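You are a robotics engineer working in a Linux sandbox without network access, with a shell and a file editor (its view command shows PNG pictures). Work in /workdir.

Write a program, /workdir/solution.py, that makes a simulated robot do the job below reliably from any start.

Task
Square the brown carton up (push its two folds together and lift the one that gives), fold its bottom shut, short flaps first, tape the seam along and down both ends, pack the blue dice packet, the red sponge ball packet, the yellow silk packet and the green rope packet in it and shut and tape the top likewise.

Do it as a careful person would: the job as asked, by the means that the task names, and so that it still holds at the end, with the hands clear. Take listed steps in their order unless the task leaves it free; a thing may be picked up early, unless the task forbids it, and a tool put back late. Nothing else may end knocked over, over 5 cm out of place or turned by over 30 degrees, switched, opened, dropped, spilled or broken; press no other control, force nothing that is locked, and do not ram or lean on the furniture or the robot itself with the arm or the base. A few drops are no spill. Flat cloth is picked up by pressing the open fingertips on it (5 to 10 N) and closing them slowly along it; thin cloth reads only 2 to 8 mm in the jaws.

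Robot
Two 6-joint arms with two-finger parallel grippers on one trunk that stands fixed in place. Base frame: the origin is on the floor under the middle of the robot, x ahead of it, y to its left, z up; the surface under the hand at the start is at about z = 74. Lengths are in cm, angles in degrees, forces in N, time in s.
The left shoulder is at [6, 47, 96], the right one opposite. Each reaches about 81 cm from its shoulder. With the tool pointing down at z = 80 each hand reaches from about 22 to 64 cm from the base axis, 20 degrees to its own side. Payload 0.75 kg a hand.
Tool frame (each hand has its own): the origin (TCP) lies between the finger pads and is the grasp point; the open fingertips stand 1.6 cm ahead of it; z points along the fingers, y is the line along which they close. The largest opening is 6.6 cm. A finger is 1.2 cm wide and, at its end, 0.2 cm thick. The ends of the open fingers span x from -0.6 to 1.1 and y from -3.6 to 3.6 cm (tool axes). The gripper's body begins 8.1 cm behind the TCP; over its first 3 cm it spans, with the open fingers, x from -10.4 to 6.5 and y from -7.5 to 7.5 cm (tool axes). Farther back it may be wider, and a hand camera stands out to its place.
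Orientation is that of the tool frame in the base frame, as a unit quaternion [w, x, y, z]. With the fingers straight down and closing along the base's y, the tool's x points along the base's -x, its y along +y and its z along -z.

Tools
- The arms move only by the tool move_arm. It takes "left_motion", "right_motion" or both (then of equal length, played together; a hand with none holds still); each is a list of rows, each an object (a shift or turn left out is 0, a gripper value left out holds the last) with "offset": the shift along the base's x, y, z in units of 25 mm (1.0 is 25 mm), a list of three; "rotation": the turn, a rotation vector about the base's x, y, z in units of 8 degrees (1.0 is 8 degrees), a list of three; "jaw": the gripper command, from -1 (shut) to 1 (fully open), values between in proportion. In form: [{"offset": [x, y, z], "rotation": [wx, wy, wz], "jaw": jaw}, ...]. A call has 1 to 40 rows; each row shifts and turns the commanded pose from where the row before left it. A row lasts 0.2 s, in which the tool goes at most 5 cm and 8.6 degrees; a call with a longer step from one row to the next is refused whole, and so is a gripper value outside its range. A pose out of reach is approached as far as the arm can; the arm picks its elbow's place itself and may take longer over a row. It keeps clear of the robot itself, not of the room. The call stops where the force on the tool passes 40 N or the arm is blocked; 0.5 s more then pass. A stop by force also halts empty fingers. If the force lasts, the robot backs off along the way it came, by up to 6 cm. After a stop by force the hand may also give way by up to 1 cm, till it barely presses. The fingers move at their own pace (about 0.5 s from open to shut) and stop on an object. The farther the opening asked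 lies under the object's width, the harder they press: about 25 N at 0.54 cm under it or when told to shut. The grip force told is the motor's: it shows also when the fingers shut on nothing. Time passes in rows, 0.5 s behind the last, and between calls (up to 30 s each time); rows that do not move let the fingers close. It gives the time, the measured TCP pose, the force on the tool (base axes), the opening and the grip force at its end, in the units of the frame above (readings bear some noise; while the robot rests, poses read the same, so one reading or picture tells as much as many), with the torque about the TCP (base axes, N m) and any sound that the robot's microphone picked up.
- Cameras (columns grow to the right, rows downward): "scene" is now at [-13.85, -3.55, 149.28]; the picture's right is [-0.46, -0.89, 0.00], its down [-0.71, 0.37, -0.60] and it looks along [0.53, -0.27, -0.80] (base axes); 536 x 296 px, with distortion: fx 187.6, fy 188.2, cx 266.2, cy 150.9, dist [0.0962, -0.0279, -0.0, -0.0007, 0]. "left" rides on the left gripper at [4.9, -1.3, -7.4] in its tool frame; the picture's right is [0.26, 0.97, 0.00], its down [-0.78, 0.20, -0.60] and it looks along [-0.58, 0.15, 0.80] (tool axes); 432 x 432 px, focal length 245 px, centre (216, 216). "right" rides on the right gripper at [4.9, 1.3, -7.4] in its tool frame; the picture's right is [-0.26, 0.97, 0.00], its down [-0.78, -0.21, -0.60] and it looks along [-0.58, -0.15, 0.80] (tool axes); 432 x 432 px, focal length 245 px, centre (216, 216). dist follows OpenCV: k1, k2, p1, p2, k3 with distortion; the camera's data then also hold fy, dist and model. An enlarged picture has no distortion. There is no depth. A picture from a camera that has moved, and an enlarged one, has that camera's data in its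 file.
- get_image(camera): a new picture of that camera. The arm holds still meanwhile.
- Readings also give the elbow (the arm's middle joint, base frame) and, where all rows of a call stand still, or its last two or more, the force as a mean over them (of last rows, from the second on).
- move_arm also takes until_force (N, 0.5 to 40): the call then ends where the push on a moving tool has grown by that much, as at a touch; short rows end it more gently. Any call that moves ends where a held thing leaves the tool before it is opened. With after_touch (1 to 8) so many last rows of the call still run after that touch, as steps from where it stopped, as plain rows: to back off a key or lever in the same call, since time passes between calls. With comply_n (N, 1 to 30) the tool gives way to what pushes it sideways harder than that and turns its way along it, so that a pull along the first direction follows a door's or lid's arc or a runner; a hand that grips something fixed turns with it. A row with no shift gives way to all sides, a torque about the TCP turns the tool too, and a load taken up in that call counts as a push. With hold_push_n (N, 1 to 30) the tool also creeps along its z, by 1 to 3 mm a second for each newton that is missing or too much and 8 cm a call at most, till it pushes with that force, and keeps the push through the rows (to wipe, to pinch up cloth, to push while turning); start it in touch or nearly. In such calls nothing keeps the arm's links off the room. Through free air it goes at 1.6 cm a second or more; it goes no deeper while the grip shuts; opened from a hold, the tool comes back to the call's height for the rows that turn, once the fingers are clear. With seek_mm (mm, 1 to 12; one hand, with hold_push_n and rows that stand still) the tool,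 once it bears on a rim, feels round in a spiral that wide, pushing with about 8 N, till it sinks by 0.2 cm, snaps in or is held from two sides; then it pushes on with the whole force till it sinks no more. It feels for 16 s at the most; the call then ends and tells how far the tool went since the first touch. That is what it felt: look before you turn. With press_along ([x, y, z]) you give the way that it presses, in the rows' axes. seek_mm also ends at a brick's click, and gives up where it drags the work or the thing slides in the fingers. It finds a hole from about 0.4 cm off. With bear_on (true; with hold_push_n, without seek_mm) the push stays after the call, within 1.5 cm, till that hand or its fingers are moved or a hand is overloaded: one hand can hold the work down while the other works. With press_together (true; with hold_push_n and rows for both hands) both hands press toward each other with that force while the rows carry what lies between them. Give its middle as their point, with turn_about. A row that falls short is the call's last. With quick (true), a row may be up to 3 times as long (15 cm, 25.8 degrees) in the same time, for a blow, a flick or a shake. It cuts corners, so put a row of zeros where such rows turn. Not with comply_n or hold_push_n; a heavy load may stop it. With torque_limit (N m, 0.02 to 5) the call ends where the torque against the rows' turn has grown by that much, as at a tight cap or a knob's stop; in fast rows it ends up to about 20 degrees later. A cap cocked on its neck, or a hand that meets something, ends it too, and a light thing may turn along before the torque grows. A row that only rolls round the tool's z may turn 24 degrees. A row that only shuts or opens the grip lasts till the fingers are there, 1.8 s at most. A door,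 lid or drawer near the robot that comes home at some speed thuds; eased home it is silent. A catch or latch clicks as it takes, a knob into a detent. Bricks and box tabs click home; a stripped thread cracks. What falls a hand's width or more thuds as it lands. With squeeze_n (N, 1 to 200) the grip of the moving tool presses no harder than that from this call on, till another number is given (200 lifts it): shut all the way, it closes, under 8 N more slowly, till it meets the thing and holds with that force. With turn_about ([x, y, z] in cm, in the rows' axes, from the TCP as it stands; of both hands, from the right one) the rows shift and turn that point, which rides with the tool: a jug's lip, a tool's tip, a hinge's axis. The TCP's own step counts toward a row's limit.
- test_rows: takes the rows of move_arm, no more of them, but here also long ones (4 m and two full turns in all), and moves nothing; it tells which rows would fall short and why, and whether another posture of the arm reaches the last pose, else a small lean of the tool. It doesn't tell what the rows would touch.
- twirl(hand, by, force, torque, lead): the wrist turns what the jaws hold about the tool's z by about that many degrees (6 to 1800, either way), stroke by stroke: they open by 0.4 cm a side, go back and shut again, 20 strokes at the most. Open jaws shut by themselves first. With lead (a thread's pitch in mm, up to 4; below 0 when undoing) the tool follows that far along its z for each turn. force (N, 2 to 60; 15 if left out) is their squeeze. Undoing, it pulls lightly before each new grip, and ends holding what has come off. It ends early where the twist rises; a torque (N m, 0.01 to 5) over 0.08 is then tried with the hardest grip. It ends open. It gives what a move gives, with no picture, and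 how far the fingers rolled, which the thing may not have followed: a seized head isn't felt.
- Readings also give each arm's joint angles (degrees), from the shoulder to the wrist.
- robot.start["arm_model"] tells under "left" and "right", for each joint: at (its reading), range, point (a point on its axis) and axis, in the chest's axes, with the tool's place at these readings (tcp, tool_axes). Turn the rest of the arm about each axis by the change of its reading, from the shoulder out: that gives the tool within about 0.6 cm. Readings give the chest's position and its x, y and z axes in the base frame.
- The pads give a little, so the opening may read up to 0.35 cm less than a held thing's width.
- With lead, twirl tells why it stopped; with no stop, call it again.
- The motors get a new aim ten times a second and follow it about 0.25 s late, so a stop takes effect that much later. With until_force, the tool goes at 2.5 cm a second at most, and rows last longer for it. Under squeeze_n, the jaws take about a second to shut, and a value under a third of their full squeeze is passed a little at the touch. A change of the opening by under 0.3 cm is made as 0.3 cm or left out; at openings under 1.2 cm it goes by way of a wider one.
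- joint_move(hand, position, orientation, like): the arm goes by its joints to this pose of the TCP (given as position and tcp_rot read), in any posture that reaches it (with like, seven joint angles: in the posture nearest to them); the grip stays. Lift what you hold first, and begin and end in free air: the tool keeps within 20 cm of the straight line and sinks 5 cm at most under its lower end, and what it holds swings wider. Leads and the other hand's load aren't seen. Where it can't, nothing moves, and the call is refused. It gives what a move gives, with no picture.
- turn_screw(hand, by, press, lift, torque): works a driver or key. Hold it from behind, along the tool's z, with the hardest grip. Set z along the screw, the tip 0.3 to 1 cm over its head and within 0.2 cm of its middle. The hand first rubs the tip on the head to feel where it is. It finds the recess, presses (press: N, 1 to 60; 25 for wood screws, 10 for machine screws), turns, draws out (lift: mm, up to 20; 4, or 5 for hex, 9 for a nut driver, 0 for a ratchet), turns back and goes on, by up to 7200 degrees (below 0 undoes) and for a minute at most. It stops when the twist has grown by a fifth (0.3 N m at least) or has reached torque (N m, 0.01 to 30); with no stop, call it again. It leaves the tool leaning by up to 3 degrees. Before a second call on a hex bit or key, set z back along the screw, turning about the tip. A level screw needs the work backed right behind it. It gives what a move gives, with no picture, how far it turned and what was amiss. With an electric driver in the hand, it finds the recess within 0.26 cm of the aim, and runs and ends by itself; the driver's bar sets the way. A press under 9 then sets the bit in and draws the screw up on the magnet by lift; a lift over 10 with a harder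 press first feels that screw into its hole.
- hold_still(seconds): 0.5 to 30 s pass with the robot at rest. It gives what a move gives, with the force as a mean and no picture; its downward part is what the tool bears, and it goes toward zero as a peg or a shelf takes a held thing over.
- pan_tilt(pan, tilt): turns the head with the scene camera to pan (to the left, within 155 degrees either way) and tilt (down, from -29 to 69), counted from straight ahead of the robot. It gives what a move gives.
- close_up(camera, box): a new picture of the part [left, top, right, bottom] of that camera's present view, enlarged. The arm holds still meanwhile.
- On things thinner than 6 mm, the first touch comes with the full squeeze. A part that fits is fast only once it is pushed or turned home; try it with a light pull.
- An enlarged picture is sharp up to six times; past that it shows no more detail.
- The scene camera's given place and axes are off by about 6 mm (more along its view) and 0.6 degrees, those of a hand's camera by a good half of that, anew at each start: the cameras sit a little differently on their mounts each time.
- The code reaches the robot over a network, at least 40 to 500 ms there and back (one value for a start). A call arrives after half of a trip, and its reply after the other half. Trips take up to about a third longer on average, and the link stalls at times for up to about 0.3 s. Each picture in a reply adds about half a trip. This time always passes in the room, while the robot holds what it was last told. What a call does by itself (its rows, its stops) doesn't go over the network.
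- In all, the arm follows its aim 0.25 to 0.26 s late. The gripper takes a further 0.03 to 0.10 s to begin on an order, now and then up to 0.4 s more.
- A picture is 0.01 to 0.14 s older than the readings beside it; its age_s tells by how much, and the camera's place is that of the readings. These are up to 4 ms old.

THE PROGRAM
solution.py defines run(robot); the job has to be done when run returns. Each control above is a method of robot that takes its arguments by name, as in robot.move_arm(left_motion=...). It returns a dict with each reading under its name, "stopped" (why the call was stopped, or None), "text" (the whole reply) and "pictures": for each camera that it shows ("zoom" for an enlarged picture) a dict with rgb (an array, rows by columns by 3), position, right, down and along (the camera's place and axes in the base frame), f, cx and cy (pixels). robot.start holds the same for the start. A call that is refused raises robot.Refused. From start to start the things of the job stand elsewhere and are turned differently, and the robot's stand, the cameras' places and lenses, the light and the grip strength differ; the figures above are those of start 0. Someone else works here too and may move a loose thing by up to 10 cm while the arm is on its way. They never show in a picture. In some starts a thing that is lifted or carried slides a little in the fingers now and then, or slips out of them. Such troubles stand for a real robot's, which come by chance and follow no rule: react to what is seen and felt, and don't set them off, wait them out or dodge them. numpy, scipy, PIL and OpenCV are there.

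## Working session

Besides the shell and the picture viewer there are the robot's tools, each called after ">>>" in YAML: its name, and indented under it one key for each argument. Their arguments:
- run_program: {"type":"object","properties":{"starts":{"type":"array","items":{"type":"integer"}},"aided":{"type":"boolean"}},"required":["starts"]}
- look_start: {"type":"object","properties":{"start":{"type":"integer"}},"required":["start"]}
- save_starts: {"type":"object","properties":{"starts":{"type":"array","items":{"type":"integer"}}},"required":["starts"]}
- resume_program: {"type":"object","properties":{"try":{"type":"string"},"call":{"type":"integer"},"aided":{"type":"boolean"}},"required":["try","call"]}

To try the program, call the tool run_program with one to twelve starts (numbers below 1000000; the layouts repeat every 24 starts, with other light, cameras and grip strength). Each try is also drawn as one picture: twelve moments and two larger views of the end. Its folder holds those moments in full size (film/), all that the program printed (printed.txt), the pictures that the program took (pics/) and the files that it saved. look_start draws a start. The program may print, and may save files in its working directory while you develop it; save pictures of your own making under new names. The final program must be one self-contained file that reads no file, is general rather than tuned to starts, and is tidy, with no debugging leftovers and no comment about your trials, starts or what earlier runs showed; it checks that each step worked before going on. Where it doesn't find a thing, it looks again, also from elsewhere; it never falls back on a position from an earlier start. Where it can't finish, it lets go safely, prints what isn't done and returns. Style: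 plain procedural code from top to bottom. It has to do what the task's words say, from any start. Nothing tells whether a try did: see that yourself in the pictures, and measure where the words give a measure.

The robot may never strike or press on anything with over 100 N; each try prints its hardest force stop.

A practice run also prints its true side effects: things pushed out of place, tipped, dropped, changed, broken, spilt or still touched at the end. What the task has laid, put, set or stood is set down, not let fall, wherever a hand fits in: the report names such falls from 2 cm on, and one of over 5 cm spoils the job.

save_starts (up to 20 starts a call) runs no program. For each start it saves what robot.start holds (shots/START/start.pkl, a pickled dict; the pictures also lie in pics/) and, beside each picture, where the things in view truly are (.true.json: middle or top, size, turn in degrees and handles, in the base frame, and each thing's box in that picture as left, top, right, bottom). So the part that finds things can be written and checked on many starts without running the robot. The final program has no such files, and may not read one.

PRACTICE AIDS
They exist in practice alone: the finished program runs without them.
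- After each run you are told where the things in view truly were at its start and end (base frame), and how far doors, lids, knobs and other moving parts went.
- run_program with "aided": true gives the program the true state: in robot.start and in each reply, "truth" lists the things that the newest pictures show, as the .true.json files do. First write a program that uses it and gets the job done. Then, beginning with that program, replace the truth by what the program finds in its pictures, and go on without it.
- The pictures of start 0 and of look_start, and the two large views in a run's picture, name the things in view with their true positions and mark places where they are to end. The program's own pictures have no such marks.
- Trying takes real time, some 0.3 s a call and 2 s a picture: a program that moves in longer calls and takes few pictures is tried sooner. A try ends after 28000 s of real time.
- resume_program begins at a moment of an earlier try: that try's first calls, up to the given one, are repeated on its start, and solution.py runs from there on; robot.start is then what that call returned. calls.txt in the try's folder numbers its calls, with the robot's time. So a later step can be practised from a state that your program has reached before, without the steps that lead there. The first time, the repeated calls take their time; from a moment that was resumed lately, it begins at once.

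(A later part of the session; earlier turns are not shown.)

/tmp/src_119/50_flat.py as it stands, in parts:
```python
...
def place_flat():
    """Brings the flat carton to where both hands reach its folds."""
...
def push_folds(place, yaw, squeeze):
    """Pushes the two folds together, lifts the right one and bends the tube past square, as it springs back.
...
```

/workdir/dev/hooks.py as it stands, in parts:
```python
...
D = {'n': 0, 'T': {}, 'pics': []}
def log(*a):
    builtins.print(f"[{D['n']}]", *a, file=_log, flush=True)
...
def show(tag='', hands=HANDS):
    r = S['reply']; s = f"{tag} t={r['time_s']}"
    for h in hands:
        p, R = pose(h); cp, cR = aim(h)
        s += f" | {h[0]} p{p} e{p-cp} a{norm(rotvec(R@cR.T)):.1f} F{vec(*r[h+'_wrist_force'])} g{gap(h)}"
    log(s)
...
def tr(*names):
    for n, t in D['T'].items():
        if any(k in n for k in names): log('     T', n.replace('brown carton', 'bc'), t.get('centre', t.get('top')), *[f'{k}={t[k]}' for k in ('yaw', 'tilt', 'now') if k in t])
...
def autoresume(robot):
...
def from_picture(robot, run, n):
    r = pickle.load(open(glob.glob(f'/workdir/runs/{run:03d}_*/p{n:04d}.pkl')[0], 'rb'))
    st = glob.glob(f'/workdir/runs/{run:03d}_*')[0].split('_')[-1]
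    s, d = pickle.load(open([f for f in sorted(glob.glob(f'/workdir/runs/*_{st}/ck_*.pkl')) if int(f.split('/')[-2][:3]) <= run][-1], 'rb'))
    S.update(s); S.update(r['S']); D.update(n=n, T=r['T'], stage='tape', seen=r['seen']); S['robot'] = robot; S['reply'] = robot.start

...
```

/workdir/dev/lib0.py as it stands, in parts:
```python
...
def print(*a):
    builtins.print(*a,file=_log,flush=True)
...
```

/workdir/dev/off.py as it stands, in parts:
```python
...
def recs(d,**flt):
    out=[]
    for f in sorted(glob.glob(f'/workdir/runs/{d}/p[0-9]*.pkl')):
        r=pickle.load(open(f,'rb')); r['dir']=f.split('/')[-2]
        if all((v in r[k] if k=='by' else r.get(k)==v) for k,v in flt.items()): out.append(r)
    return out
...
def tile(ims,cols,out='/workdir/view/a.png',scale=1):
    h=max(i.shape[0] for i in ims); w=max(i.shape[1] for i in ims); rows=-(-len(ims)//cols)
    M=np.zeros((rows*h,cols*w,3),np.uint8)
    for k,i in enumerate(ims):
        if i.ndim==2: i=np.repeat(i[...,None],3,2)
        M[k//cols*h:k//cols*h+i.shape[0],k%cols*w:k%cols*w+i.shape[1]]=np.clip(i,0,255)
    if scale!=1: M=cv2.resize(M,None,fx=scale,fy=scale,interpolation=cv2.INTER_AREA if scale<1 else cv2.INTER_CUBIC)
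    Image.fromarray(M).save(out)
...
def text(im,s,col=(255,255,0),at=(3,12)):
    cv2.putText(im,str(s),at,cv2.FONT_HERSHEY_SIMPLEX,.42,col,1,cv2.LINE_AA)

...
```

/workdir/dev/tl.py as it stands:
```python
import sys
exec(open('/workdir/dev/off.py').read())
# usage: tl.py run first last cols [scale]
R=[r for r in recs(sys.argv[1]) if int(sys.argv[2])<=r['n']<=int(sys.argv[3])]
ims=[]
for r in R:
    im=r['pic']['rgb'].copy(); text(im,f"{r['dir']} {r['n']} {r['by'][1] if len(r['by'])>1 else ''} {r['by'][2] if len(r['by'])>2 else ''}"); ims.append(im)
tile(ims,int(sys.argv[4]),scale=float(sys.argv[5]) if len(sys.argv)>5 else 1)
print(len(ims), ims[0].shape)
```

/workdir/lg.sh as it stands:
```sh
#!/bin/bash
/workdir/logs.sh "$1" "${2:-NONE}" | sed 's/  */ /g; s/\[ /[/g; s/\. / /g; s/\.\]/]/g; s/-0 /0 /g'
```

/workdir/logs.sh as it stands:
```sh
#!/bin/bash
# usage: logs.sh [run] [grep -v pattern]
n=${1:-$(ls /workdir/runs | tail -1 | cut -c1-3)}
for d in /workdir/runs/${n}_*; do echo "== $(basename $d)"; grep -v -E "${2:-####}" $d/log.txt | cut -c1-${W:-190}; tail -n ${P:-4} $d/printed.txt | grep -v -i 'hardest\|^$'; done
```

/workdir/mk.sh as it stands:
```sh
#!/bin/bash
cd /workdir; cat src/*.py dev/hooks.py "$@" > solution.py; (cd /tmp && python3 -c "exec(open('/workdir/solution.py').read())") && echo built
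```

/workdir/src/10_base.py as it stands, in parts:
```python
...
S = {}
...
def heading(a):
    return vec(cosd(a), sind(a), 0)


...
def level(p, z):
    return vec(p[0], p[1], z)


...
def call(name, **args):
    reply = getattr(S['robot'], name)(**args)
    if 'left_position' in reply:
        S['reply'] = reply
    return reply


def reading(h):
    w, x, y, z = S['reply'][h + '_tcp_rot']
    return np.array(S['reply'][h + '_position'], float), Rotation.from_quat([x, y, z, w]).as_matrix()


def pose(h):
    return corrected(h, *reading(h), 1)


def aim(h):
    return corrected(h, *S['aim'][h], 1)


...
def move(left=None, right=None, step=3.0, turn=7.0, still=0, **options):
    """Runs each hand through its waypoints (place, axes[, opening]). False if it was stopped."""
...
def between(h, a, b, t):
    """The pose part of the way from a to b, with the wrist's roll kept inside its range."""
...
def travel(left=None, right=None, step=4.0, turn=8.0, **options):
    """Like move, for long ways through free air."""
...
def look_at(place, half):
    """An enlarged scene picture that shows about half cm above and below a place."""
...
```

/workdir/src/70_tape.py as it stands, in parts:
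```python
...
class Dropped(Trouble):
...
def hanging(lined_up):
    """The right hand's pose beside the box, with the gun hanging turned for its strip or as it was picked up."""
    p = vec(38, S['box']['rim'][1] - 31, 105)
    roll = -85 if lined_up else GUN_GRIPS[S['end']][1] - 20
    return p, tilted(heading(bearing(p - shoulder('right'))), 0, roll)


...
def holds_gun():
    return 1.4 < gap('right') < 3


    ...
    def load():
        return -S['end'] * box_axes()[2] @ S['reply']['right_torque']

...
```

```bash
cd /workdir && python3 dev/sm.py
```

```text
== 125_start0 square:68 stand:118 short:133 long:239 tape:273 flip:525 pack:578 short2:815 long2:903 tape2:962
   short: {'box': 4}
   tuck [235] STOP row 5 (right hand): the held thing left the tool; the commanded pose is now the call move
   tape (1,F)F
   tape [510] STOP row 9 (right hand): the held thing left the tool; the commanded pose is now the call move
   tape: {'box': 6, 'wall': 3}
   pack [651] MOVED red sponge ball packet [38.9 9.1 76.5] [34.1, 7.0, 76.5] hand 9 ['pick', 'travel', 'move', 'call']
   pack [652] MOVED red sponge ball packet [34.1 7. 76.5] [32.7, 6.3, 76.5] hand 12 ['g', 'packet_near', 'hand_view', 'call']
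   pack [652] left sees red NOT FOUND
   pack [653] MOVED red sponge ball packet [32.7 6.3 76.5] [31.6, 5.9, 76.5] hand 27 ['park', 'shift', 'move', 'call']
   pack [736] right sees yellow [33.8 -15.5 75.2] 113 err [1.8 -3.6] -2
   pack: {'sees': 19}
   tape2 [965] gun NOT FOUND
   tape2 [968] TROUBLE I cannot find the tape gun
== 125_start1 square:87 stand:138 short:153 long:228 tape:262
   tuck [224] STOP row 6 (right hand): the held thing left the tool; the commanded pose is now the call move
   tape [350] STOP row 36 (right hand): the held thing left the tool; the commanded pose is now th call move
   tape [382] gun NOT FOUND
   tape [385] TROUBLE I cannot find the tape gun
== 125_start2 square:87
   square [120] push_folds 18 None
   square [175] STOP row 3 (right hand): the arm was blocked; the commanded pose is now the measured call move
   square [395] TROUBLE the carton stays flat
   square: {'flat': 13, 'push_folds': 6, 'box': 2}
== 125_start3 square:68 stand:107 short:122 long:197 tape:231 flip:408 pack:461 short2:682 long2:770 tape2:837
   tuck [182] STOP row 7 (right hand): the held thing left the tool; the commanded pose is now the call move
   tuck2 [766] MOVED blue dice packet [46.4 -20.3 76.1] [47.4, -20.5, 76.1] hand 15 ['tuck_short_flaps', 'tuck', 'move', 'call']
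   tuck2 [766] MOVED red sponge ball packet [36.4 -11.8 76.6] [37.5, -12.0, 76.6] hand 6 ['tuck_short_flaps', 'tuck', 'move', 'call']
   tuck2 [766] MOVED yellow silk packet [46.4 -13.5 75.9] [47.4, -13.7, 75.9] hand 13 ['tuck_short_flaps', 'tuck', 'move', 'call']
   tuck2 [766] MOVED green rope packet [35.7 -18.5 76.4] [36.7, -18.7, 76.4] hand 7 ['tuck_short_flaps', 'tuck', 'move', 'call']
   long2 [834] box [39.2 -20.6 84.3] 8 fit 0.31 err [-1.3 7.1] -0 skew 1/-1 [90 90 89 92] [89 86 -98 53]
   long2 [835] box [39.2 -20.6 84.3] 8 fit 0.33 err [-1.3 7.1] -0 skew 1/-1 [90 90 89 92] [89 86 -98 53]
   long2 [836] box [39.3 -20.2 84.3] 8 fit 0.30 err [-1.2 7.5] -0 skew 1/-1 [88 89 58 92] [89 86 -98 53]
   long2 [837] box [39.6 -22.6 84.3] 9 fit 0.36 err [-0.9 5.1] 1 skew 0/-1 [89 87 25 16] [89 86 -98 53]
   long2: {'box': 4}
   tape2 (1,T)F
   tape2 [1239] TROUBLE the tape does not stick all the way
   tape2: {'box': 11, 'gun': 4, 'wall': 4}
```

```bash
cd /workdir && sed -n '/#### ck tape /,/#### ck flip/p' runs/125_start0/log.txt | cut -c1-150 | sed 's/  */ /g'; sed -n '/#### ck tape /,$p' runs/125_start1/log.txt | cut -c1-150 | sed 's/  */ /g'; python3 - <<'E'
exec(open('/workdir/dev/off.py').read())
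ims=[]
for d,ns in (('125_start0',(965,968)),('125_start1',range(335,386))):
    for r in recs(d):
        if r['n'] in ns: im=r['pic']['rgb'].copy(); text(im,f"{d} {r['n']} {r['by'][2:4]}"); ims.append(im)
tile(ims[:9],3,scale=0.9)
E
```

```text
[273] #### ck tape t=495.3
[274] box [ 39.5 -15.6 91.6] -10 fit 0.48 err [0. 0.] -1 skew 1/2 [90 90 87 92] [ 97 103 89 91]
[276] gun [ 48.5 -57. 76.9] 6 err [0.3 0.3] -1
[280] score 0.66
[280] gun near [ 49.1 -57. 76.9] 7 err [0.9 0.3] 0
[292] seat [44.7 -0.4 -0.8 -1.6] 67 true tilt 100 est 81.6
[296] seat [45.8 -0.5 -0.7 -2.5] 89 true tilt 93 est 87.5
[317] wall 1 -6:-0.2 -6:0.0 -6:0.2 -6:0.1 -6:0.2 -6:0.3 -6:0.5 -6:0.6 -6:0.8 -6:0.8 -6:1.2 -5:1.4 -4:1.3 -3:1.1 -2:0.9 -2:0.9R -1:1.0 push 4.5
[322] seat [43.3 -0.7 -1. -3.4] 64 true tilt 87 est 87.4
[346] seat [41.2 -0.9 -0.9 -1.5] 66 true tilt 88 est 88.1
[356] >> heard: snap
[373] box [ 39.5 -16.1 91.6] -7 fit 0.80 err [0.2 0.3] 2 skew 2/1 [90 90 89 89] [90 93 91 90]
[374] taped [81 81 81 82 79 78 80 81 79 81 80 81 81 82 84 85]
[374] is_taped (1, True) True
[378] taped [40 39 9 3 -3 3 3 -4 -2 -3 1]
[378] is_taped (1, False) False
[389] box [ 39.2 -16.4 91.6] -10 fit 0.49 err [-0. 0.1] -1 skew -1/1 [90 90 92 90] [97 93 91 90]
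[391] gun [ 49.1 -56.9 76.9] 6 err [0.4 0.3] 0
[395] score 0.64
[395] gun near [ 49.6 -56.8 76.9] 7 err [0.9 0.4] 1
[407] seat [45.4 -0.4 -0.7 -1.4] 66 true tilt 99 est 82.1
[411] seat [46.2 -0.5 -0.6 -2.6] 93 true tilt 92 est 88.3
[430] wall 1 -6:-0.1 -6:0.0 -6:0.2 -6:0.2 -6:0.2 -6:0.6 -6:0.5 -6:0.7 -6:0.9 -5:1.4 -4:1.2R -3:0.9 -2:1.0R -2:0.9 -1:0.9 push 3.5
[432] >> heard: snap
[447] box [ 39.5 -16.2 91.6] -7 fit 0.81 err [0.3 0.3] 2 skew 2/1 [90 90 90 89] [97 94 91 90]
[451] taped [37 33 35 28 37 27 31 26 30 30 27]
[451] is_taped (1, False) True
[452] taped [-1 0 0 0 -2 0 0 0 0 1 0]
[452] is_taped (-1, False) False
[463] box [ 39.4 -16.4 91.6] -9 fit 0.64 err [0.2 0.1] -0 skew -1/1 [90 90 88 89] [97 94 91 90]
[465] gun [ 49.4 -57. 76.9] 6 err [0.4 0.4] 0
[469] score 0.64
[469] gun near [ 49.8 -57.2 76.9] 6 err [0.8 0.2] 0
[481] seat [93.9 -0.8 -0.9 0.9] 110 true tilt 95 est 85.3
[485] seat [94.2 -0.8 -1.1 1.4] 62 true tilt 88 est 88.5
[506] wall -1 -6:-0.1 -6:-0.0 -6:-0.1 -6:0.1 -6:0.2 -6:0.5 -6:0.3 -6:0.3 -6:0.4 -6:0.6 -6:1.0 -5:1.0R -4:1.1 -3:1.1R -2:1.2 -2:1.1R -1:1.4 push 4.5
[508] >> heard: snap
[510] STOP row 9 (right hand): the held thing left the tool; the commanded pose is now the call move
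[524] box [ 39.5 -16.1 91.6] -7 fit 0.79 err [0.2 0.3] 2 skew 1/1 [90 90 88 88] [90 94 91 90]
[525] taped [93 96 92 92 90 90 89 88 83 88 86]
[525] is_taped (-1, False) True
[525] #### ck flip t=978.8
[262] #### ck tape t=514.8
[263] box [ 41.9 -16. 91.6] -6 fit 0.61 err [-0.4 0.1] 0 skew 1/1 [90 90 87 92] [90 96 89 91]
[265] gun [ 54.2 -49.7 76.9] 17 err [0. 0.2] -1
[269] score 0.63
[269] gun near [ 54.3 -48.9 76.9] 18 err [0.1 1. ] 0
[281] seat [38.2 0.1 -0.8 -1.7] 40 true tilt 93 est 88.2
[285] seat [37.1 -0.5 -1.1 -2.9] 65 true tilt 94 est 88.0
[307] wall 1 -6:-0.2 -6:-0.2 -6:-0.2 -6:-0.0 -6:0.2 -6:0.4 -6:0.6 -6:0.7 -6:0.8 -6:0.7 -6:0.8 -6:0.9 -5:1.3 -4:1.0R -3:0.9R -2:0.8 -2:0.7 -1:0.9R push
[312] seat [36.5 -0.8 -1.2 -4. ] 47 true tilt 90 est 89.7
[336] seat [37.6 -1.1 -1.1 -2.4] 57 true tilt 92 est 88.7
[347] >> heard: snap
[350] STOP row 36 (right hand): the held thing left the tool; the commanded pose is now th call move
[363] box [ 41.4 -15.7 91.6] -2 fit 0.90 err [-0.2 0.1] 0 skew 1/0 [90 90 90 90] [90 93 90 90]
[364] taped [83 83 82 84 82 83 84 82 82 83 83 83 87 83 86 86]
[364] is_taped (1, True) True
[365] >> right row 27 (row 27: joint 6 at its end ; short by 0.5 cm and 2.0 degrees)
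[367] >> right row 1 (row 1: joint 6 at its end ; short by 1.7 cm and 0.0 degrees)
[368] taped [25 23 23 25 26 27 29 26 26 29 20]
[368] is_taped (1, False) True
[369] taped [-3 -1 1 0 4 2 -2 3 3 1 2]
[369] is_taped (-1, False) False
[380] box [ 41.2 -16. 91.6] -3 fit 0.71 err [-0.4 -0.1] -1 skew -0/0 [90 90 90 89] [95 93 91 90]
[382] gun NOT FOUND
[385] gun NOT FOUND
[385] TROUBLE I cannot find the tape gun
```

View /workdir/view/a.png

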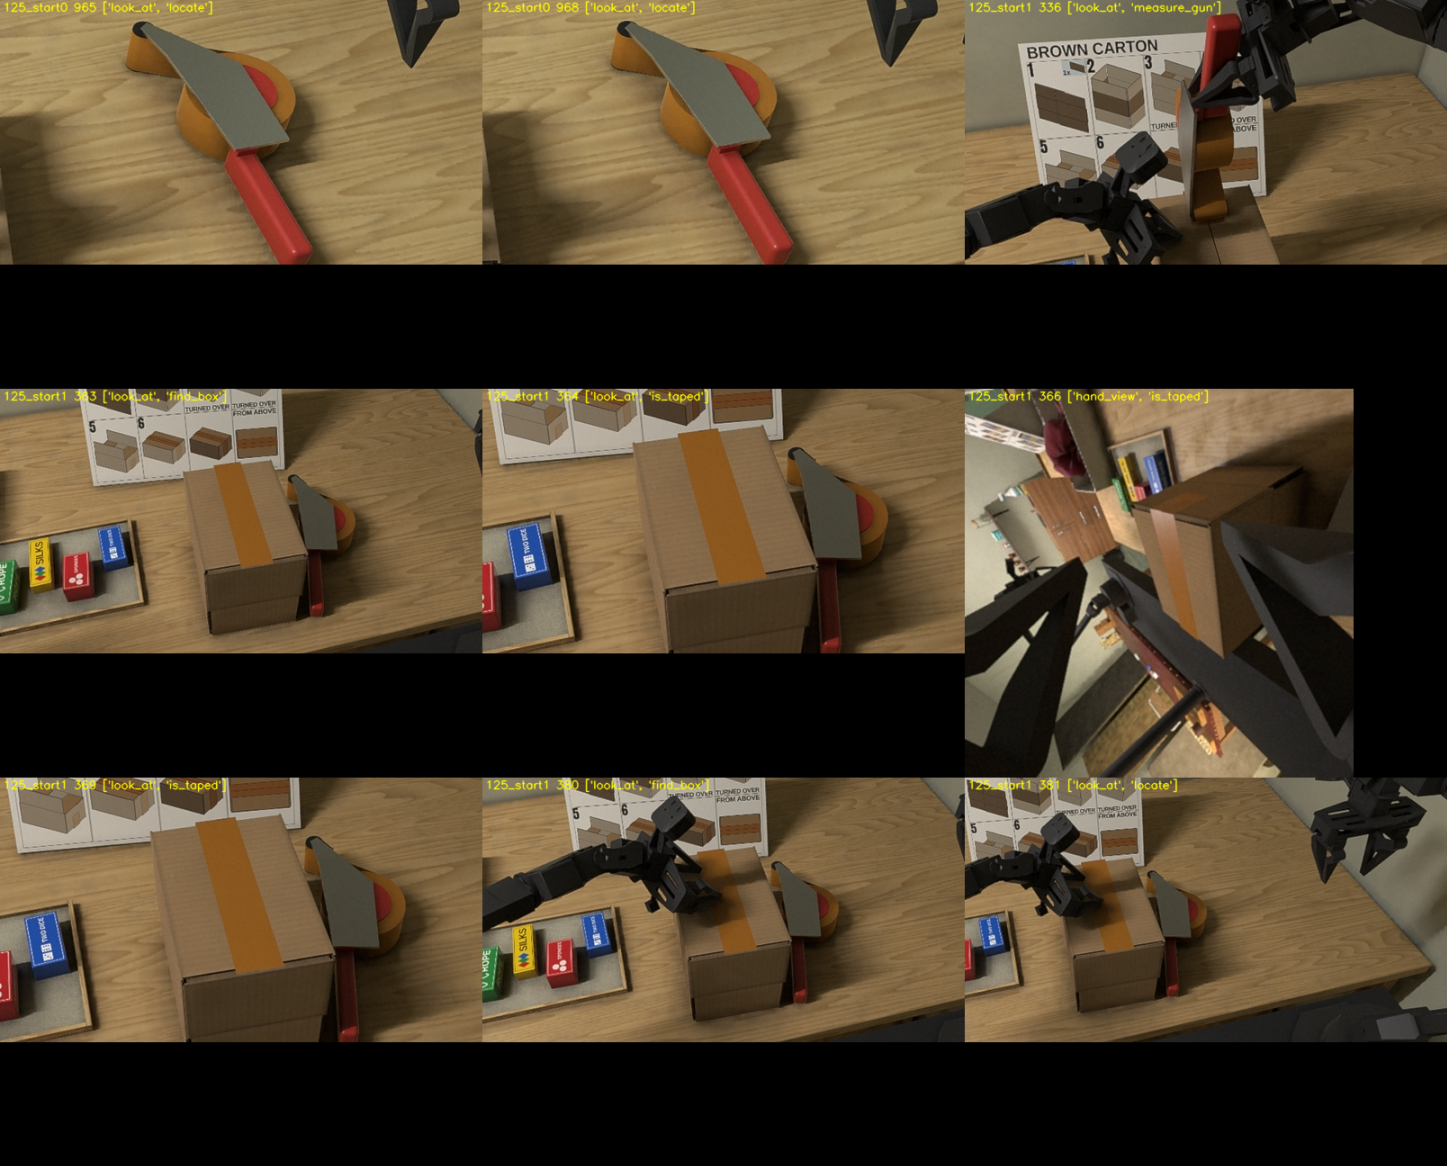

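```bash
cd /workdir && sed -n '346,353p' runs/125_start1/calls.txt | cut -c1-260; sed -n '507,513p' runs/125_start0/calls.txt | cut -c1-260; ls runs/125_start1 | grep -v "^p0\|^ck_"; cat runs/125_start1/printed.txt | head; grep -h "left the tool" runs/*/log.txt | grep -v "row [3-7] " | cut -c1-120 | tail; grep -l "left the tool" runs/*/log.txt | tr '\n' ' '
```

```text
346 670.7 s move_arm
347 674.2 s move_arm
348 678.6 s move_arm
349 679.8 s joint_move
350 688.4 s move_arm
351 691.6 s move_arm
352 697.2 s move_arm
353 699.0 s move_arm
507 935.0 s move_arm
508 938.2 s move_arm
509 942.5 s move_arm
510 944.8 s move_arm
511 948.6 s move_arm
512 957.2 s move_arm
513 959.5 s move_arm
calls.txt
film
film.png
log.txt
pics
printed.txt
solution.py
[510]   STOP row 9 (right hand): the held thing left the tool; the commanded pose is now the call move
[350]   STOP row 36 (right hand): the held thing left the tool; the commanded pose is now th call move
runs/102_start0/log.txt runs/102_start7/log.txt runs/115_start7/log.txt runs/125_start0/log.txt runs/125_start1/log.txt runs/125_start3/log.txt 
```

```bash
cd /workdir && cat > dev/x1.py <<'E'
def run(robot):
    from_picture(robot,125,336) if 0 else None
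    r = pickle.load(open('/workdir/runs/125_start1/p0336.pkl', 'rb')); s, d = pickle.load(open('/workdir/runs/125_start1/ck_tape.pkl', 'rb'))
    S.update(s); S.update(r['S']); D.update(n=349, T=r['T'], stage='tape', seen=r['seen']); S['robot'] = robot; S['reply'] = robot.start
    S['aim']['right']=reading('right'); S['crept']={'left'}
    def look():
        look_at(pose('right')[0]-Z*10,24); show('',['right']); tr('gun')
    look(); call('hold_still',seconds=10); look()
    a,b=aim('right'),hanging(False)
    for t in np.linspace(0,1,8)[1:]:
        move(right=between('right',a,b,t),step=4,turn=8); look()
E
./mk.sh dev/x1.py
```

```text
built
```

>>> resume_program:
  try: "125_start1"
  call: 349
  aided: true

```text
start 1: the program ran to its end; ended at 708 s after 17 calls; force stops 0; side effects: post carton back bottom is still touched; post gun is still touched; picture: runs/126_start1/film.png
truly, at the start (base frame, cm): brown carton middle [43.5, -13.8, 74.2], turned -91.0 degrees; blue dice packet middle [52.5, 6.3, 76.0], turned 4.0 degrees; brown carton inside top [39.0, -13.7, 81.8], turned -91.0 degrees; red sponge ball packet middle [46.9, 12.8, 76.5], turned -1.0 degrees; yellow silk packet middle [51.9, 19.4, 75.8], turned 3.0 degrees; green rope packet middle [47.8, 25.6, 76.3], turned -2.0 degrees; brown carton front bottom flap middle [34.6, -13.6, 74.2], turned to 0.0 degrees (shut 90.0, open 0.0); brown carton left bottom flap middle [35.1, -10.1, 74.8], turned to 0.0 degrees (shut 90.0, open 0.0); brown carton left wall middle [43.6, -10.3, 74.8], turned to 2.0 degrees (shut 90.0, open 0.0); brown carton back bottom flap middle [34.4, -28.6, 75.1], turned to 0.0 degrees (shut 90.0, open 0.0); brown carton back wall middle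 [43.3, -28.8, 75.1], turned to 178.0 degrees (shut 90.0, open 0.0); brown carton front top flap middle [52.4, -13.9, 74.2], turned to 0.0 degrees (shut 90.0, open 0.0); brown carton left top flap middle [52.1, -10.4, 74.8], turned to 0.0 degrees (shut 90.0, open 0.0); brown carton back top flap middle [52.2, -28.9, 75.1], turned to 0.0 degrees (shut 90.0, open 0.0); stock tray middle [49.9, 15.8, 74.6], turned 1.0 degrees; red tape gun middle [54.1, -47.1, 76.9], turned 3.0 degrees
truly, at the end (base frame, cm): brown carton middle [41.3, -23.3, 86.6], turned -2.0 degrees; blue dice packet middle [52.5, 6.3, 76.0], turned 4.0 degrees; brown carton inside top [41.6, -15.7, 91.1], turned -2.0 degrees; red sponge ball packet middle [46.9, 12.8, 76.5], turned -1.0 degrees; yellow silk packet middle [51.9, 19.4, 75.8], turned 3.0 degrees; green rope packet middle [47.8, 25.6, 76.3], turned -2.0 degrees; brown carton back bottom flap middle [41.8, -11.8, 91.7], turned to 90.5 degrees (shut 90.0, open 0.0); brown carton back wall middle [41.9, -8.0, 86.6], turned to 90.4 degrees (shut 90.0, open 0.0); red tape gun middle [43.1, -43.1, 102.0], turned 24.0 degrees; brown carton front bottom flap middle [41.4, -19.5, 91.7], turned to 90.4 degrees (shut 90.0, open 0.0); brown carton left bottom flap middle [34.2, -15.4, 91.1], turned to 92.7 degrees (shut 90.0, open 0.0); brown carton right wall middle [52.8, -16.1, 86.6], turned to 89.6 degrees (shut 90.0, open 0.0); brown carton left wall middle [30.4, -15.3, 86.6], turned to 89.6 degrees (shut 90.0, open 0.0); brown carton back top flap middle [41.9, -8.2, 77.8], turned to 2.8 degrees (shut 90.0, open 0.0); brown carton left top flap middle [30.4, -15.3, 78.1], turned to 0.0 degrees (shut 90.0, open 0.0); brown carton front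 top flap middle [41.3, -23.3, 77.8], turned to 0.3 degrees (shut 90.0, open 0.0)
truly, parts that move: brown carton front bottom flap turns from 90 (shut) to 0 (open) degrees: 0 at the start, -2.8 to 90.7 on the way, 90.4 at the end; brown carton left bottom flap turns from 90 (shut) to 0 (open) degrees: 0 at the start, 0 to 171.7 on the way, 92.7 at the end; brown carton left wall turns from 90 (shut) to 0 (open) degrees: 2 at the start, 2 to 135 on the way, 89.6 at the end; brown carton back bottom flap turns from 90 (shut) to 0 (open) degrees: 0 at the start, -3.3 to 90.6 on the way, 90.5 at the end; brown carton back wall turns from 90 (shut) to 0 (open) degrees: 178 at the start, 45 to 178 on the way, 90.4 at the end; brown carton front top flap turns from 90 (shut) to 0 (open) degrees: 0 at the start, -10 to 4.1 on the way, 0.3 at the end; brown carton left top flap turns from 90 (shut) to 0 (open) degrees: 0 at the start, 0 to 0 on the way, 0 at the end; brown carton back top flap turns from 90 (shut) to 0 (open) degrees: 0 at the start, -0.6 to 14.7 on the way, 2.8 at the end
```

```bash
cd /workdir && ./lg.sh "" | cut -c1-170; python3 dev/tl.py '126*' 0 999 3 0.85
```

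```text
== 126_start1
[350] t=679.8 | r p[37.9 -47 103.6] e[0 0 0] a0.0 F[-0.4 0.3 -10.6] g2.03
[350] T red tape gun [39.6, -52.5, 100.5] yaw=-96.0 tilt=44
[352] t=691.1 | r p[37.8 -47 103.9] e[0 0 0.3] a0.4 F[-0.9 0 -7.1] g2.03
[352] T red tape gun [39.7, -52.5, 100.8] yaw=-96.0 tilt=44
[354] t=693.4 | r p[37.8 -47 104.1] e[-0.1 0 0.3] a1.4 F[-4.4 -0.6 -10.9] g2.03
[354] T red tape gun [36.2, -52.5, 101.3] yaw=-130.0 tilt=41
[356] t=695.7 | r p[37.7 -47 104.6] e[-0.2 0 0.7] a2.6 F[-10 -0.7 -11.4] g2.03
[356] T red tape gun [33.3, -50.5, 102.0] yaw=-162.0 tilt=40
[358] t=698.0 | r p[37.9 -47 105 ] e[-0.1 0 0.8] a3.2 F[-10.9 0.4 -10.6] g2.03
[358] T red tape gun [32.4, -47.1, 102.4] yaw=164.0 tilt=39
[360] t=700.3 | r p[37.8 -47 105.1] e[-0.1 0 0.7] a3.8 F[-4.2 0.4 -5.5] g2.03
[360] T red tape gun [33.2, -43.9, 102.5] yaw=131.0 tilt=40
[362] t=702.7 | r p[37.8 -47.1 105.1] e[-0.2 -0.1 0.5] a3.8 F[-6.3 0.5 -9 ] g2.03
[362] T red tape gun [36.0, -41.7, 102.4] yaw=96.0 tilt=42
[364] t=705.0 | r p[37.9 -47.1 105.2] e[0 0 0.4] a3.9 F[7.3 0.1 -2.3] g2.03
[364] T red tape gun [39.6, -41.5, 102.2] yaw=61.0 tilt=44
[366] t=707.3 | r p[38.1 -47 105.3] e[0.1 0 0.3] a3.6 F[14.8 -0.1 0.2] g2.03
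[366] T red tape gun [43.1, -43.1, 102.0] yaw=24.0 tilt=44
9 (294, 536, 3)
```

View /workdir/view/a.png

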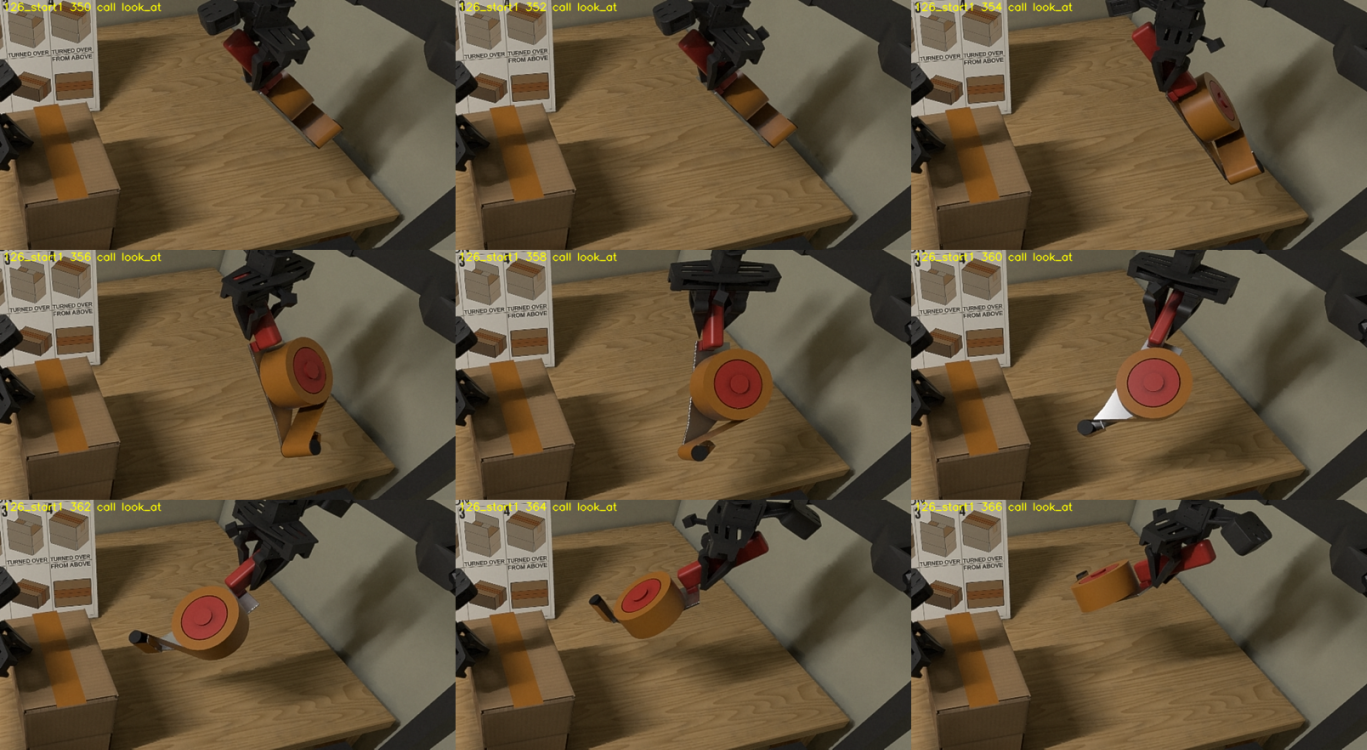

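```bash
cd /workdir && cat > dev/x1.py <<'E'
def run(robot):
    r = pickle.load(open('/workdir/runs/125_start1/p0336.pkl', 'rb')); s, d = pickle.load(open('/workdir/runs/125_start1/ck_tape.pkl', 'rb'))
    S.update(s); S.update(r['S']); D.update(n=349, T=r['T'], stage='tape', seen=r['seen']); S['robot'] = robot; S['reply'] = robot.start
    S['aim']['right']=reading('right'); S['crept']={'left'}
    def look():
        look_at(pose('right')[0]-Z*10,24); show('',['right']); tr('gun')
    for k in range(8):
        travel(right=hanging(k%2==1)); log(S['reply']['text'][:0]); look()
        if not holds_gun(): log(S['reply']['text']); break
E
./mk.sh dev/x1.py
```

```text
built
```

>>> resume_program:
  try: "125_start1"
  call: 349
  aided: true

```text
start 1: the program ran to its end; ended at 748 s after 16 calls; force stops 0; side effects: post carton back bottom is still touched; post gun is still touched; picture: runs/127_start1/film.png
truly, at the start (base frame, cm): brown carton middle [43.5, -13.8, 74.2], turned -91.0 degrees; blue dice packet middle [52.5, 6.3, 76.0], turned 4.0 degrees; brown carton inside top [39.0, -13.7, 81.8], turned -91.0 degrees; red sponge ball packet middle [46.9, 12.8, 76.5], turned -1.0 degrees; yellow silk packet middle [51.9, 19.4, 75.8], turned 3.0 degrees; green rope packet middle [47.8, 25.6, 76.3], turned -2.0 degrees; brown carton front bottom flap middle [34.6, -13.6, 74.2], turned to 0.0 degrees (shut 90.0, open 0.0); brown carton left bottom flap middle [35.1, -10.1, 74.8], turned to 0.0 degrees (shut 90.0, open 0.0); brown carton left wall middle [43.6, -10.3, 74.8], turned to 2.0 degrees (shut 90.0, open 0.0); brown carton back bottom flap middle [34.4, -28.6, 75.1], turned to 0.0 degrees (shut 90.0, open 0.0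); brown carton back wall middle [43.3, -28.8, 75.1], turned to 178.0 degrees (shut 90.0, open 0.0); brown carton front top flap middle [52.4, -13.9, 74.2], turned to 0.0 degrees (shut 90.0, open 0.0); brown carton left top flap middle [52.1, -10.4, 74.8], turned to 0.0 degrees (shut 90.0, open 0.0); brown carton back top flap middle [52.2, -28.9, 75.1], turned to 0.0 degrees (shut 90.0, open 0.0); stock tray middle [49.9, 15.8, 74.6], turned 1.0 degrees; red tape gun middle [54.1, -47.1, 76.9], turned 3.0 degrees
truly, at the end (base frame, cm): brown carton middle [41.3, -23.3, 86.6], turned -2.0 degrees; blue dice packet middle [52.5, 6.3, 76.0], turned 4.0 degrees; brown carton inside top [41.6, -15.7, 91.1], turned -2.0 degrees; red sponge ball packet middle [46.9, 12.8, 76.5], turned -1.0 degrees; yellow silk packet middle [51.9, 19.4, 75.8], turned 3.0 degrees; green rope packet middle [47.8, 25.6, 76.3], turned -2.0 degrees; brown carton back bottom flap middle [41.8, -11.8, 91.7], turned to 90.5 degrees (shut 90.0, open 0.0); brown carton back wall middle [41.9, -8.0, 86.6], turned to 90.4 degrees (shut 90.0, open 0.0); brown carton front bottom flap middle [41.4, -19.5, 91.7], turned to 90.3 degrees (shut 90.0, open 0.0); red tape gun middle [39.9, -53.2, 102.1], turned -94.0 degrees; brown carton left bottom flap middle [34.2, -15.4, 91.1], turned to 92.7 degrees (shut 90.0, open 0.0); brown carton left wall middle [30.4, -15.3, 86.6], turned to 89.6 degrees (shut 90.0, open 0.0); brown carton back top flap middle [41.9, -8.2, 77.8], turned to 2.7 degrees (shut 90.0, open 0.0); brown carton left top flap middle [30.4, -15.3, 78.1], turned to 0.0 degrees (shut 90.0, open 0.0); brown carton front top flap middle [41.3, -23.3, 77.8], turned to 0.3 degrees (shut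 90.0, open 0.0); stock tray middle [49.9, 15.8, 74.6], turned 1.0 degrees
truly, parts that move: brown carton front bottom flap turns from 90 (shut) to 0 (open) degrees: 0 at the start, 0 to 90.5 on the way, 90.3 at the end; brown carton left bottom flap turns from 90 (shut) to 0 (open) degrees: 0 at the start, 0 to 93.6 on the way, 92.7 at the end; brown carton left wall turns from 90 (shut) to 0 (open) degrees: 2 at the start, 2 to 89.6 on the way, 89.6 at the end; brown carton back bottom flap turns from 90 (shut) to 0 (open) degrees: 0 at the start, 0 to 90.5 on the way, 90.5 at the end; brown carton back wall turns from 90 (shut) to 0 (open) degrees: 178 at the start, 90.4 to 178 on the way, 90.4 at the end; brown carton front top flap turns from 90 (shut) to 0 (open) degrees: 0 at the start, 0 to 0.3 on the way, 0.3 at the end; brown carton left top flap turns from 90 (shut) to 0 (open) degrees: 0 at the start, 0 to 0 on the way, 0 at the end; brown carton back top flap turns from 90 (shut) to 0 (open) degrees: 0 at the start, 0 to 2.9 on the way, 2.7 at the end
```

```bash
cd /workdir && ./lg.sh "" | cut -c1-200
```

```text
== 127_start1
[350] 
[351] t=688.0 | r p[38.1 -47 105.3] e[0.1 0 0.3] a3.6 F[14.6 0.4 0.5] g2.03
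[351] T red tape gun [42.8, -43.3, 102.3] yaw=25.0 tilt=45
[352] 
[353] t=696.5 | r p[38.1 -46.9 105.3] e[0.1 0.1 0.3] a0.5 F[11.8 0.6 -0.9] g2.05
[353] T red tape gun [40.0, -52.5, 102.4] yaw=-93.0 tilt=43
[354] 
[355] t=705.2 | r p[38.1 -47.1 105.3] e[0.1 0 0.3] a3.6 F[12 -0.3 -2.2] g2.03
[355] T red tape gun [42.7, -43.3, 102.3] yaw=25.0 tilt=44
[356] 
[357] t=713.7 | r p[38.1 -46.9 105.4] e[0.1 0.1 0.4] a0.5 F[14.1 0.3 1.6] g2.03
[357] T red tape gun [40.0, -52.5, 102.4] yaw=-93.0 tilt=43
[358] 
[359] t=722.2 | r p[38 -47.1 105.4] e[0 0 0.4] a3.4 F[13.6 -0.1 1 ] g2.03
[359] T red tape gun [42.7, -43.2, 102.3] yaw=25.0 tilt=44
[360] 
[361] t=730.7 | r p[38.1 -46.9 105.3] e[0.1 0.1 0.3] a0.8 F[12.9 -0.2 -1.9] g2.03
[361] T red tape gun [40.1, -52.5, 102.4] yaw=-93.0 tilt=43
[362] 
[363] t=739.2 | r p[38 -47.1 105.3] e[0 0 0.3] a3.4 F[12.8 -0.9 -1 ] g1.98
[363] T red tape gun [43.3, -43.1, 102.0] yaw=24.0 tilt=44
[364] 
[365] t=747.7 | r p[38.1 -46.9 105.4] e[0.1 0.1 0.4] a0.5 F[11.3 0.3 -0.6] g1.98
[365] T red tape gun [39.9, -53.2, 102.1] yaw=-94.0 tilt=42
```

```bash
cd /workdir && sed -n '/#### ck room/,$p' runs/125_start2/log.txt | cut -c1-150 | sed 's/  */ /g'; python3 - <<'E'
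exec(open('/workdir/dev/off.py').read())
ims=[]
R=[r for r in recs('125_start2') if r['n']>87]
print([(r['n'],r['by'][2][:6]) for r in R])
for r in R[1:12:2]:
    im=r['pic']['rgb'].copy(); text(im,f"{r['n']} {r['by'][2:4]}"); ims.append(im)
tile(ims,3,scale=0.85)
E
```

```text
[68] #### ck room t=122.6
[70] gun [ 53.9 -35.7 76.9] 16 err [0.3 0.7] 0
[87] gun [ 53.9 -38.5 76.9] 30 err [0.3 0.8] 0
[87] #### ck square t=161.4
[89] flat [49.4 -8.7 74.7] 273 err [0.2 0.3] 1
[96] touch left True tip z 73.77
[100] touch right True tip z 73.89
[120] push_folds 18 None
[122] flat [ 48.3 -14.6 74.7] 285 err [0.3 0.4] 1
[136] flat [ 47.8 -10.6 74.7] 280 err [0.1 0.4] 0
[150] flat [ 47.1 -10.4 74.7] 279 err [0.2 0.3] 1
[157] touch left True tip z 73.80
[159] touch right True tip z 73.89
[175] STOP row 3 (right hand): the arm was blocked; the commanded pose is now the measured call move
[182] push_folds 21 None
[184] flat [48.5 -9.1 74.7] 281 err [0.2 0.3] 1
[198] flat [ 46.8 -10.3 74.7] 277 err [0.2 0.3] 1
[206] touch left True tip z 73.80
[208] touch right True tip z 73.90
[225] STOP row 3 (right hand): the arm was blocked; the commanded pose is now the measured call move
[238] push_folds 24 [47.6 -1.3 74. ]
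[239] box [39.1 0.5 81.8] -83 fit 0.34 -1 skew 6/6 [0 2 3 0] [0 2 3 0] wall 90
[240] box [39.1 0.7 81.8] -83 fit 0.34 -1 skew 8/8 [1 1 2 0] [1 1 2 0] wall 90
[242] flat [49.6 -8.9 74.7] 278 err [-0. 0.3] 0
[249] touch left True tip z 73.77
[251] touch right True tip z 73.89
[271] push_folds 16 None
[273] flat [50.4 -8.5 74.7] 279 err [-0. 0.3] 0
[287] flat [ 47. -10.5 74.7] 276 err [0.2 0.3] 0
[294] touch left True tip z 73.77
[296] touch right True tip z 73.89
[318] push_folds 21 None
[320] flat [ 45.7 -16.2 74.7] 290 err [0.2 0.3] 1
[335] flat [ 44.3 -11.1 74.7] 281 err [0.2 0.4] 1
[349] flat [ 44.1 -11.2 74.7] 281 err [0.3 0.3] 1
[363] flat [ 44. -11.2 74.7] 280 err [0.2 0.3] 1
[370] touch left True tip z 73.80
[372] touch right True tip z 73.89
[388] STOP row 3 (right hand): the arm was blocked; the commanded pose is now the measured call move
[395] push_folds 27 None
[395] TROUBLE the carton stays flat
[(88, 'look_a'), (89, 'look_a'), (121, 'look_a'), (122, 'look_a'), (135, 'look_a'), (136, 'look_a'), (149, 'look_a'), (150, 'look_a'), (183, 'look_a'), (184, 'look_a'), (197, 'look_a'), (198, 'look_a'), (239, 'look_a'), (240, 'look_a'), (241, 'look_a'), (242, 'look_a'), (272, 'look_a'), (273, 'look_a'), (286, 'look_a'), (287, 'look_a'), (319, 'look_a'), (320, 'look_a'), (334, 'look_a'), (335, 'look_a'), (348, 'look_a'), (349, 'look_a'), (362, 'look_a'), (363, 'look_a')]
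```

View /workdir/view/a.png

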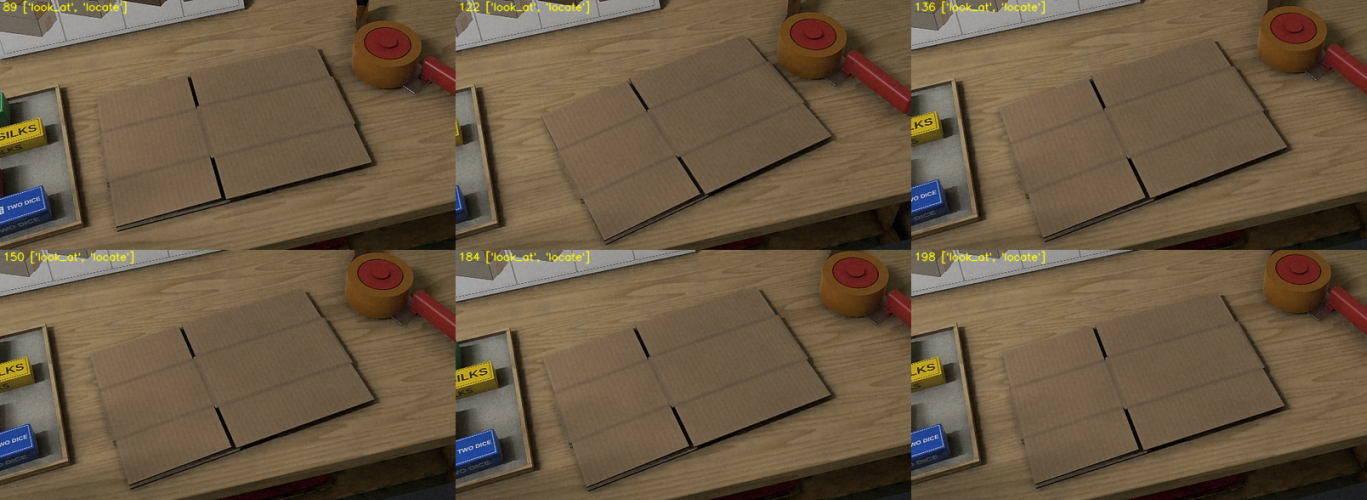

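```bash
cd /workdir && cat > dev/x1.py <<'E'
def run(robot):
    autoresume(robot); D.update(dbg=3,stage='square',half=16)
    for k in range(2):
        place,yaw=place_flat(); D['at']=level(place+heading(yaw)*6,78); D['half']=19
        if push_folds(place,yaw,18+3*k) is not None: break
E
./mk.sh dev/x1.py; grep -m1 "cal \[" runs/125_start2/log.txt
```

```text
built
[56] cal [ 1.1 -0.1  0.4 -1.9  0.1 -0.5 -0.2  0.2 -0.1  1.3 -1.2 -0.6  0.  -0.1 -0.6 -0.3  1.1  0.4] 0.25
```

>>> resume_program:
  try: "125_start2"
  call: 87
  aided: true

```text
start 2: the program ran to its end; ended at 355 s after 131 calls; force stops 0; side effects: none; picture: runs/128_start2/film.png
truly, at the start (base frame, cm): brown carton middle [48.9, -1.5, 74.2], turned -88.0 degrees; blue dice packet middle [40.9, 21.2, 76.0], turned -82.0 degrees; brown carton inside top [44.5, -1.7, 81.8], turned -88.0 degrees; red sponge ball packet middle [46.9, 27.3, 76.5], turned -87.0 degrees; yellow silk packet middle [53.9, 22.9, 75.8], turned -83.0 degrees; green rope packet middle [59.7, 27.4, 76.3], turned -88.0 degrees; stock tray middle [50.1, 24.5, 74.6], turned -85.0 degrees; brown carton left bottom flap middle [40.3, 1.7, 74.8], turned to 0.0 degrees (shut 90.0, open 0.0); brown carton front bottom flap middle [40.1, -1.9, 74.2], turned to 0.0 degrees (shut 90.0, open 0.0); brown carton back bottom flap middle [40.7, -16.8, 75.1], turned to 0.0 degrees (shut 90.0, open 0.0); brown carton left wall middle [48.8, 2.0, 74.8], turned to 2.0 degrees (shut 90.0, open 0.0); brown carton back wall middle [49.6, -16.5, 75.1], turned to 178.0 degrees (shut 90.0, open 0.0); brown carton left top flap middle [57.3, 2.4, 74.8], turned to 0.0 degrees (shut 90.0, open 0.0); brown carton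 front top flap middle [57.8, -1.1, 74.2], turned to 0.0 degrees (shut 90.0, open 0.0); brown carton back top flap middle [58.5, -16.1, 75.1], turned to 0.0 degrees (shut 90.0, open 0.0); red t-shirt middle [69.4, 52.6, 79.0], its own corners (two of the hem, then the upper outer ends) [[65.1, 42.8, 74.6], [66.9, 46.0, 74.5], [73.4, 43.0, 77.4], [71.9, 43.0, 74.8]], the middle of its top edge [71.6, 58.4, 82.3], 12% lying open
truly, at the end (base frame, cm): brown carton middle [43.5, -9.7, 74.2], turned -72.0 degrees; blue dice packet middle [40.9, 21.2, 76.0], turned -82.0 degrees; brown carton inside top [39.2, -11.1, 81.8], turned -72.0 degrees; red sponge ball packet middle [46.9, 27.3, 76.5], turned -87.0 degrees; yellow silk packet middle [53.9, 22.9, 75.8], turned -83.0 degrees; green rope packet middle [59.7, 27.4, 76.3], turned -88.0 degrees; brown carton right bottom flap middle [41.2, -29.9, 74.4], turned to 0.0 degrees (shut 90.0, open 0.0); brown carton back bottom flap middle [39.7, -26.7, 75.1], turned to 0.4 degrees (shut 90.0, open 0.0); red tape gun middle [54.9, -41.7, 76.9], turned 23.0 degrees; brown carton back wall middle [48.1, -24.0, 75.1], turned to 178.0 degrees (shut 90.0, open 0.0)
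truly, parts that move: brown carton left bottom flap turns from 90 (shut) to 0 (open) degrees: 0 at the start, -0.4 to 0 on the way, -0.4 at the end; brown carton front bottom flap turns from 90 (shut) to 0 (open) degrees: 0 at the start, 0 to 0.8 on the way, 0.4 at the end; brown carton back bottom flap turns from 90 (shut) to 0 (open) degrees: 0 at the start, 0 to 0.4 on the way, 0.4 at the end; brown carton left wall turns from 90 (shut) to 0 (open) degrees: 2 at the start, 2 to 3.6 on the way, 2 at the end; brown carton back wall turns from 90 (shut) to 0 (open) degrees: 178 at the start, 176.4 to 178 on the way, 178 at the end; brown carton left top flap turns from 90 (shut) to 0 (open) degrees: 0 at the start, 0 to 0.2 on the way, 0.2 at the end; brown carton front top flap turns from 90 (shut) to 0 (open) degrees: 0 at the start, 0 to 0.4 on the way, 0.2 at the end; brown carton back top flap turns from 90 (shut) to 0 (open) degrees: 0 at the start, 0 to 0.6 on the way, 0.5 at the end
```

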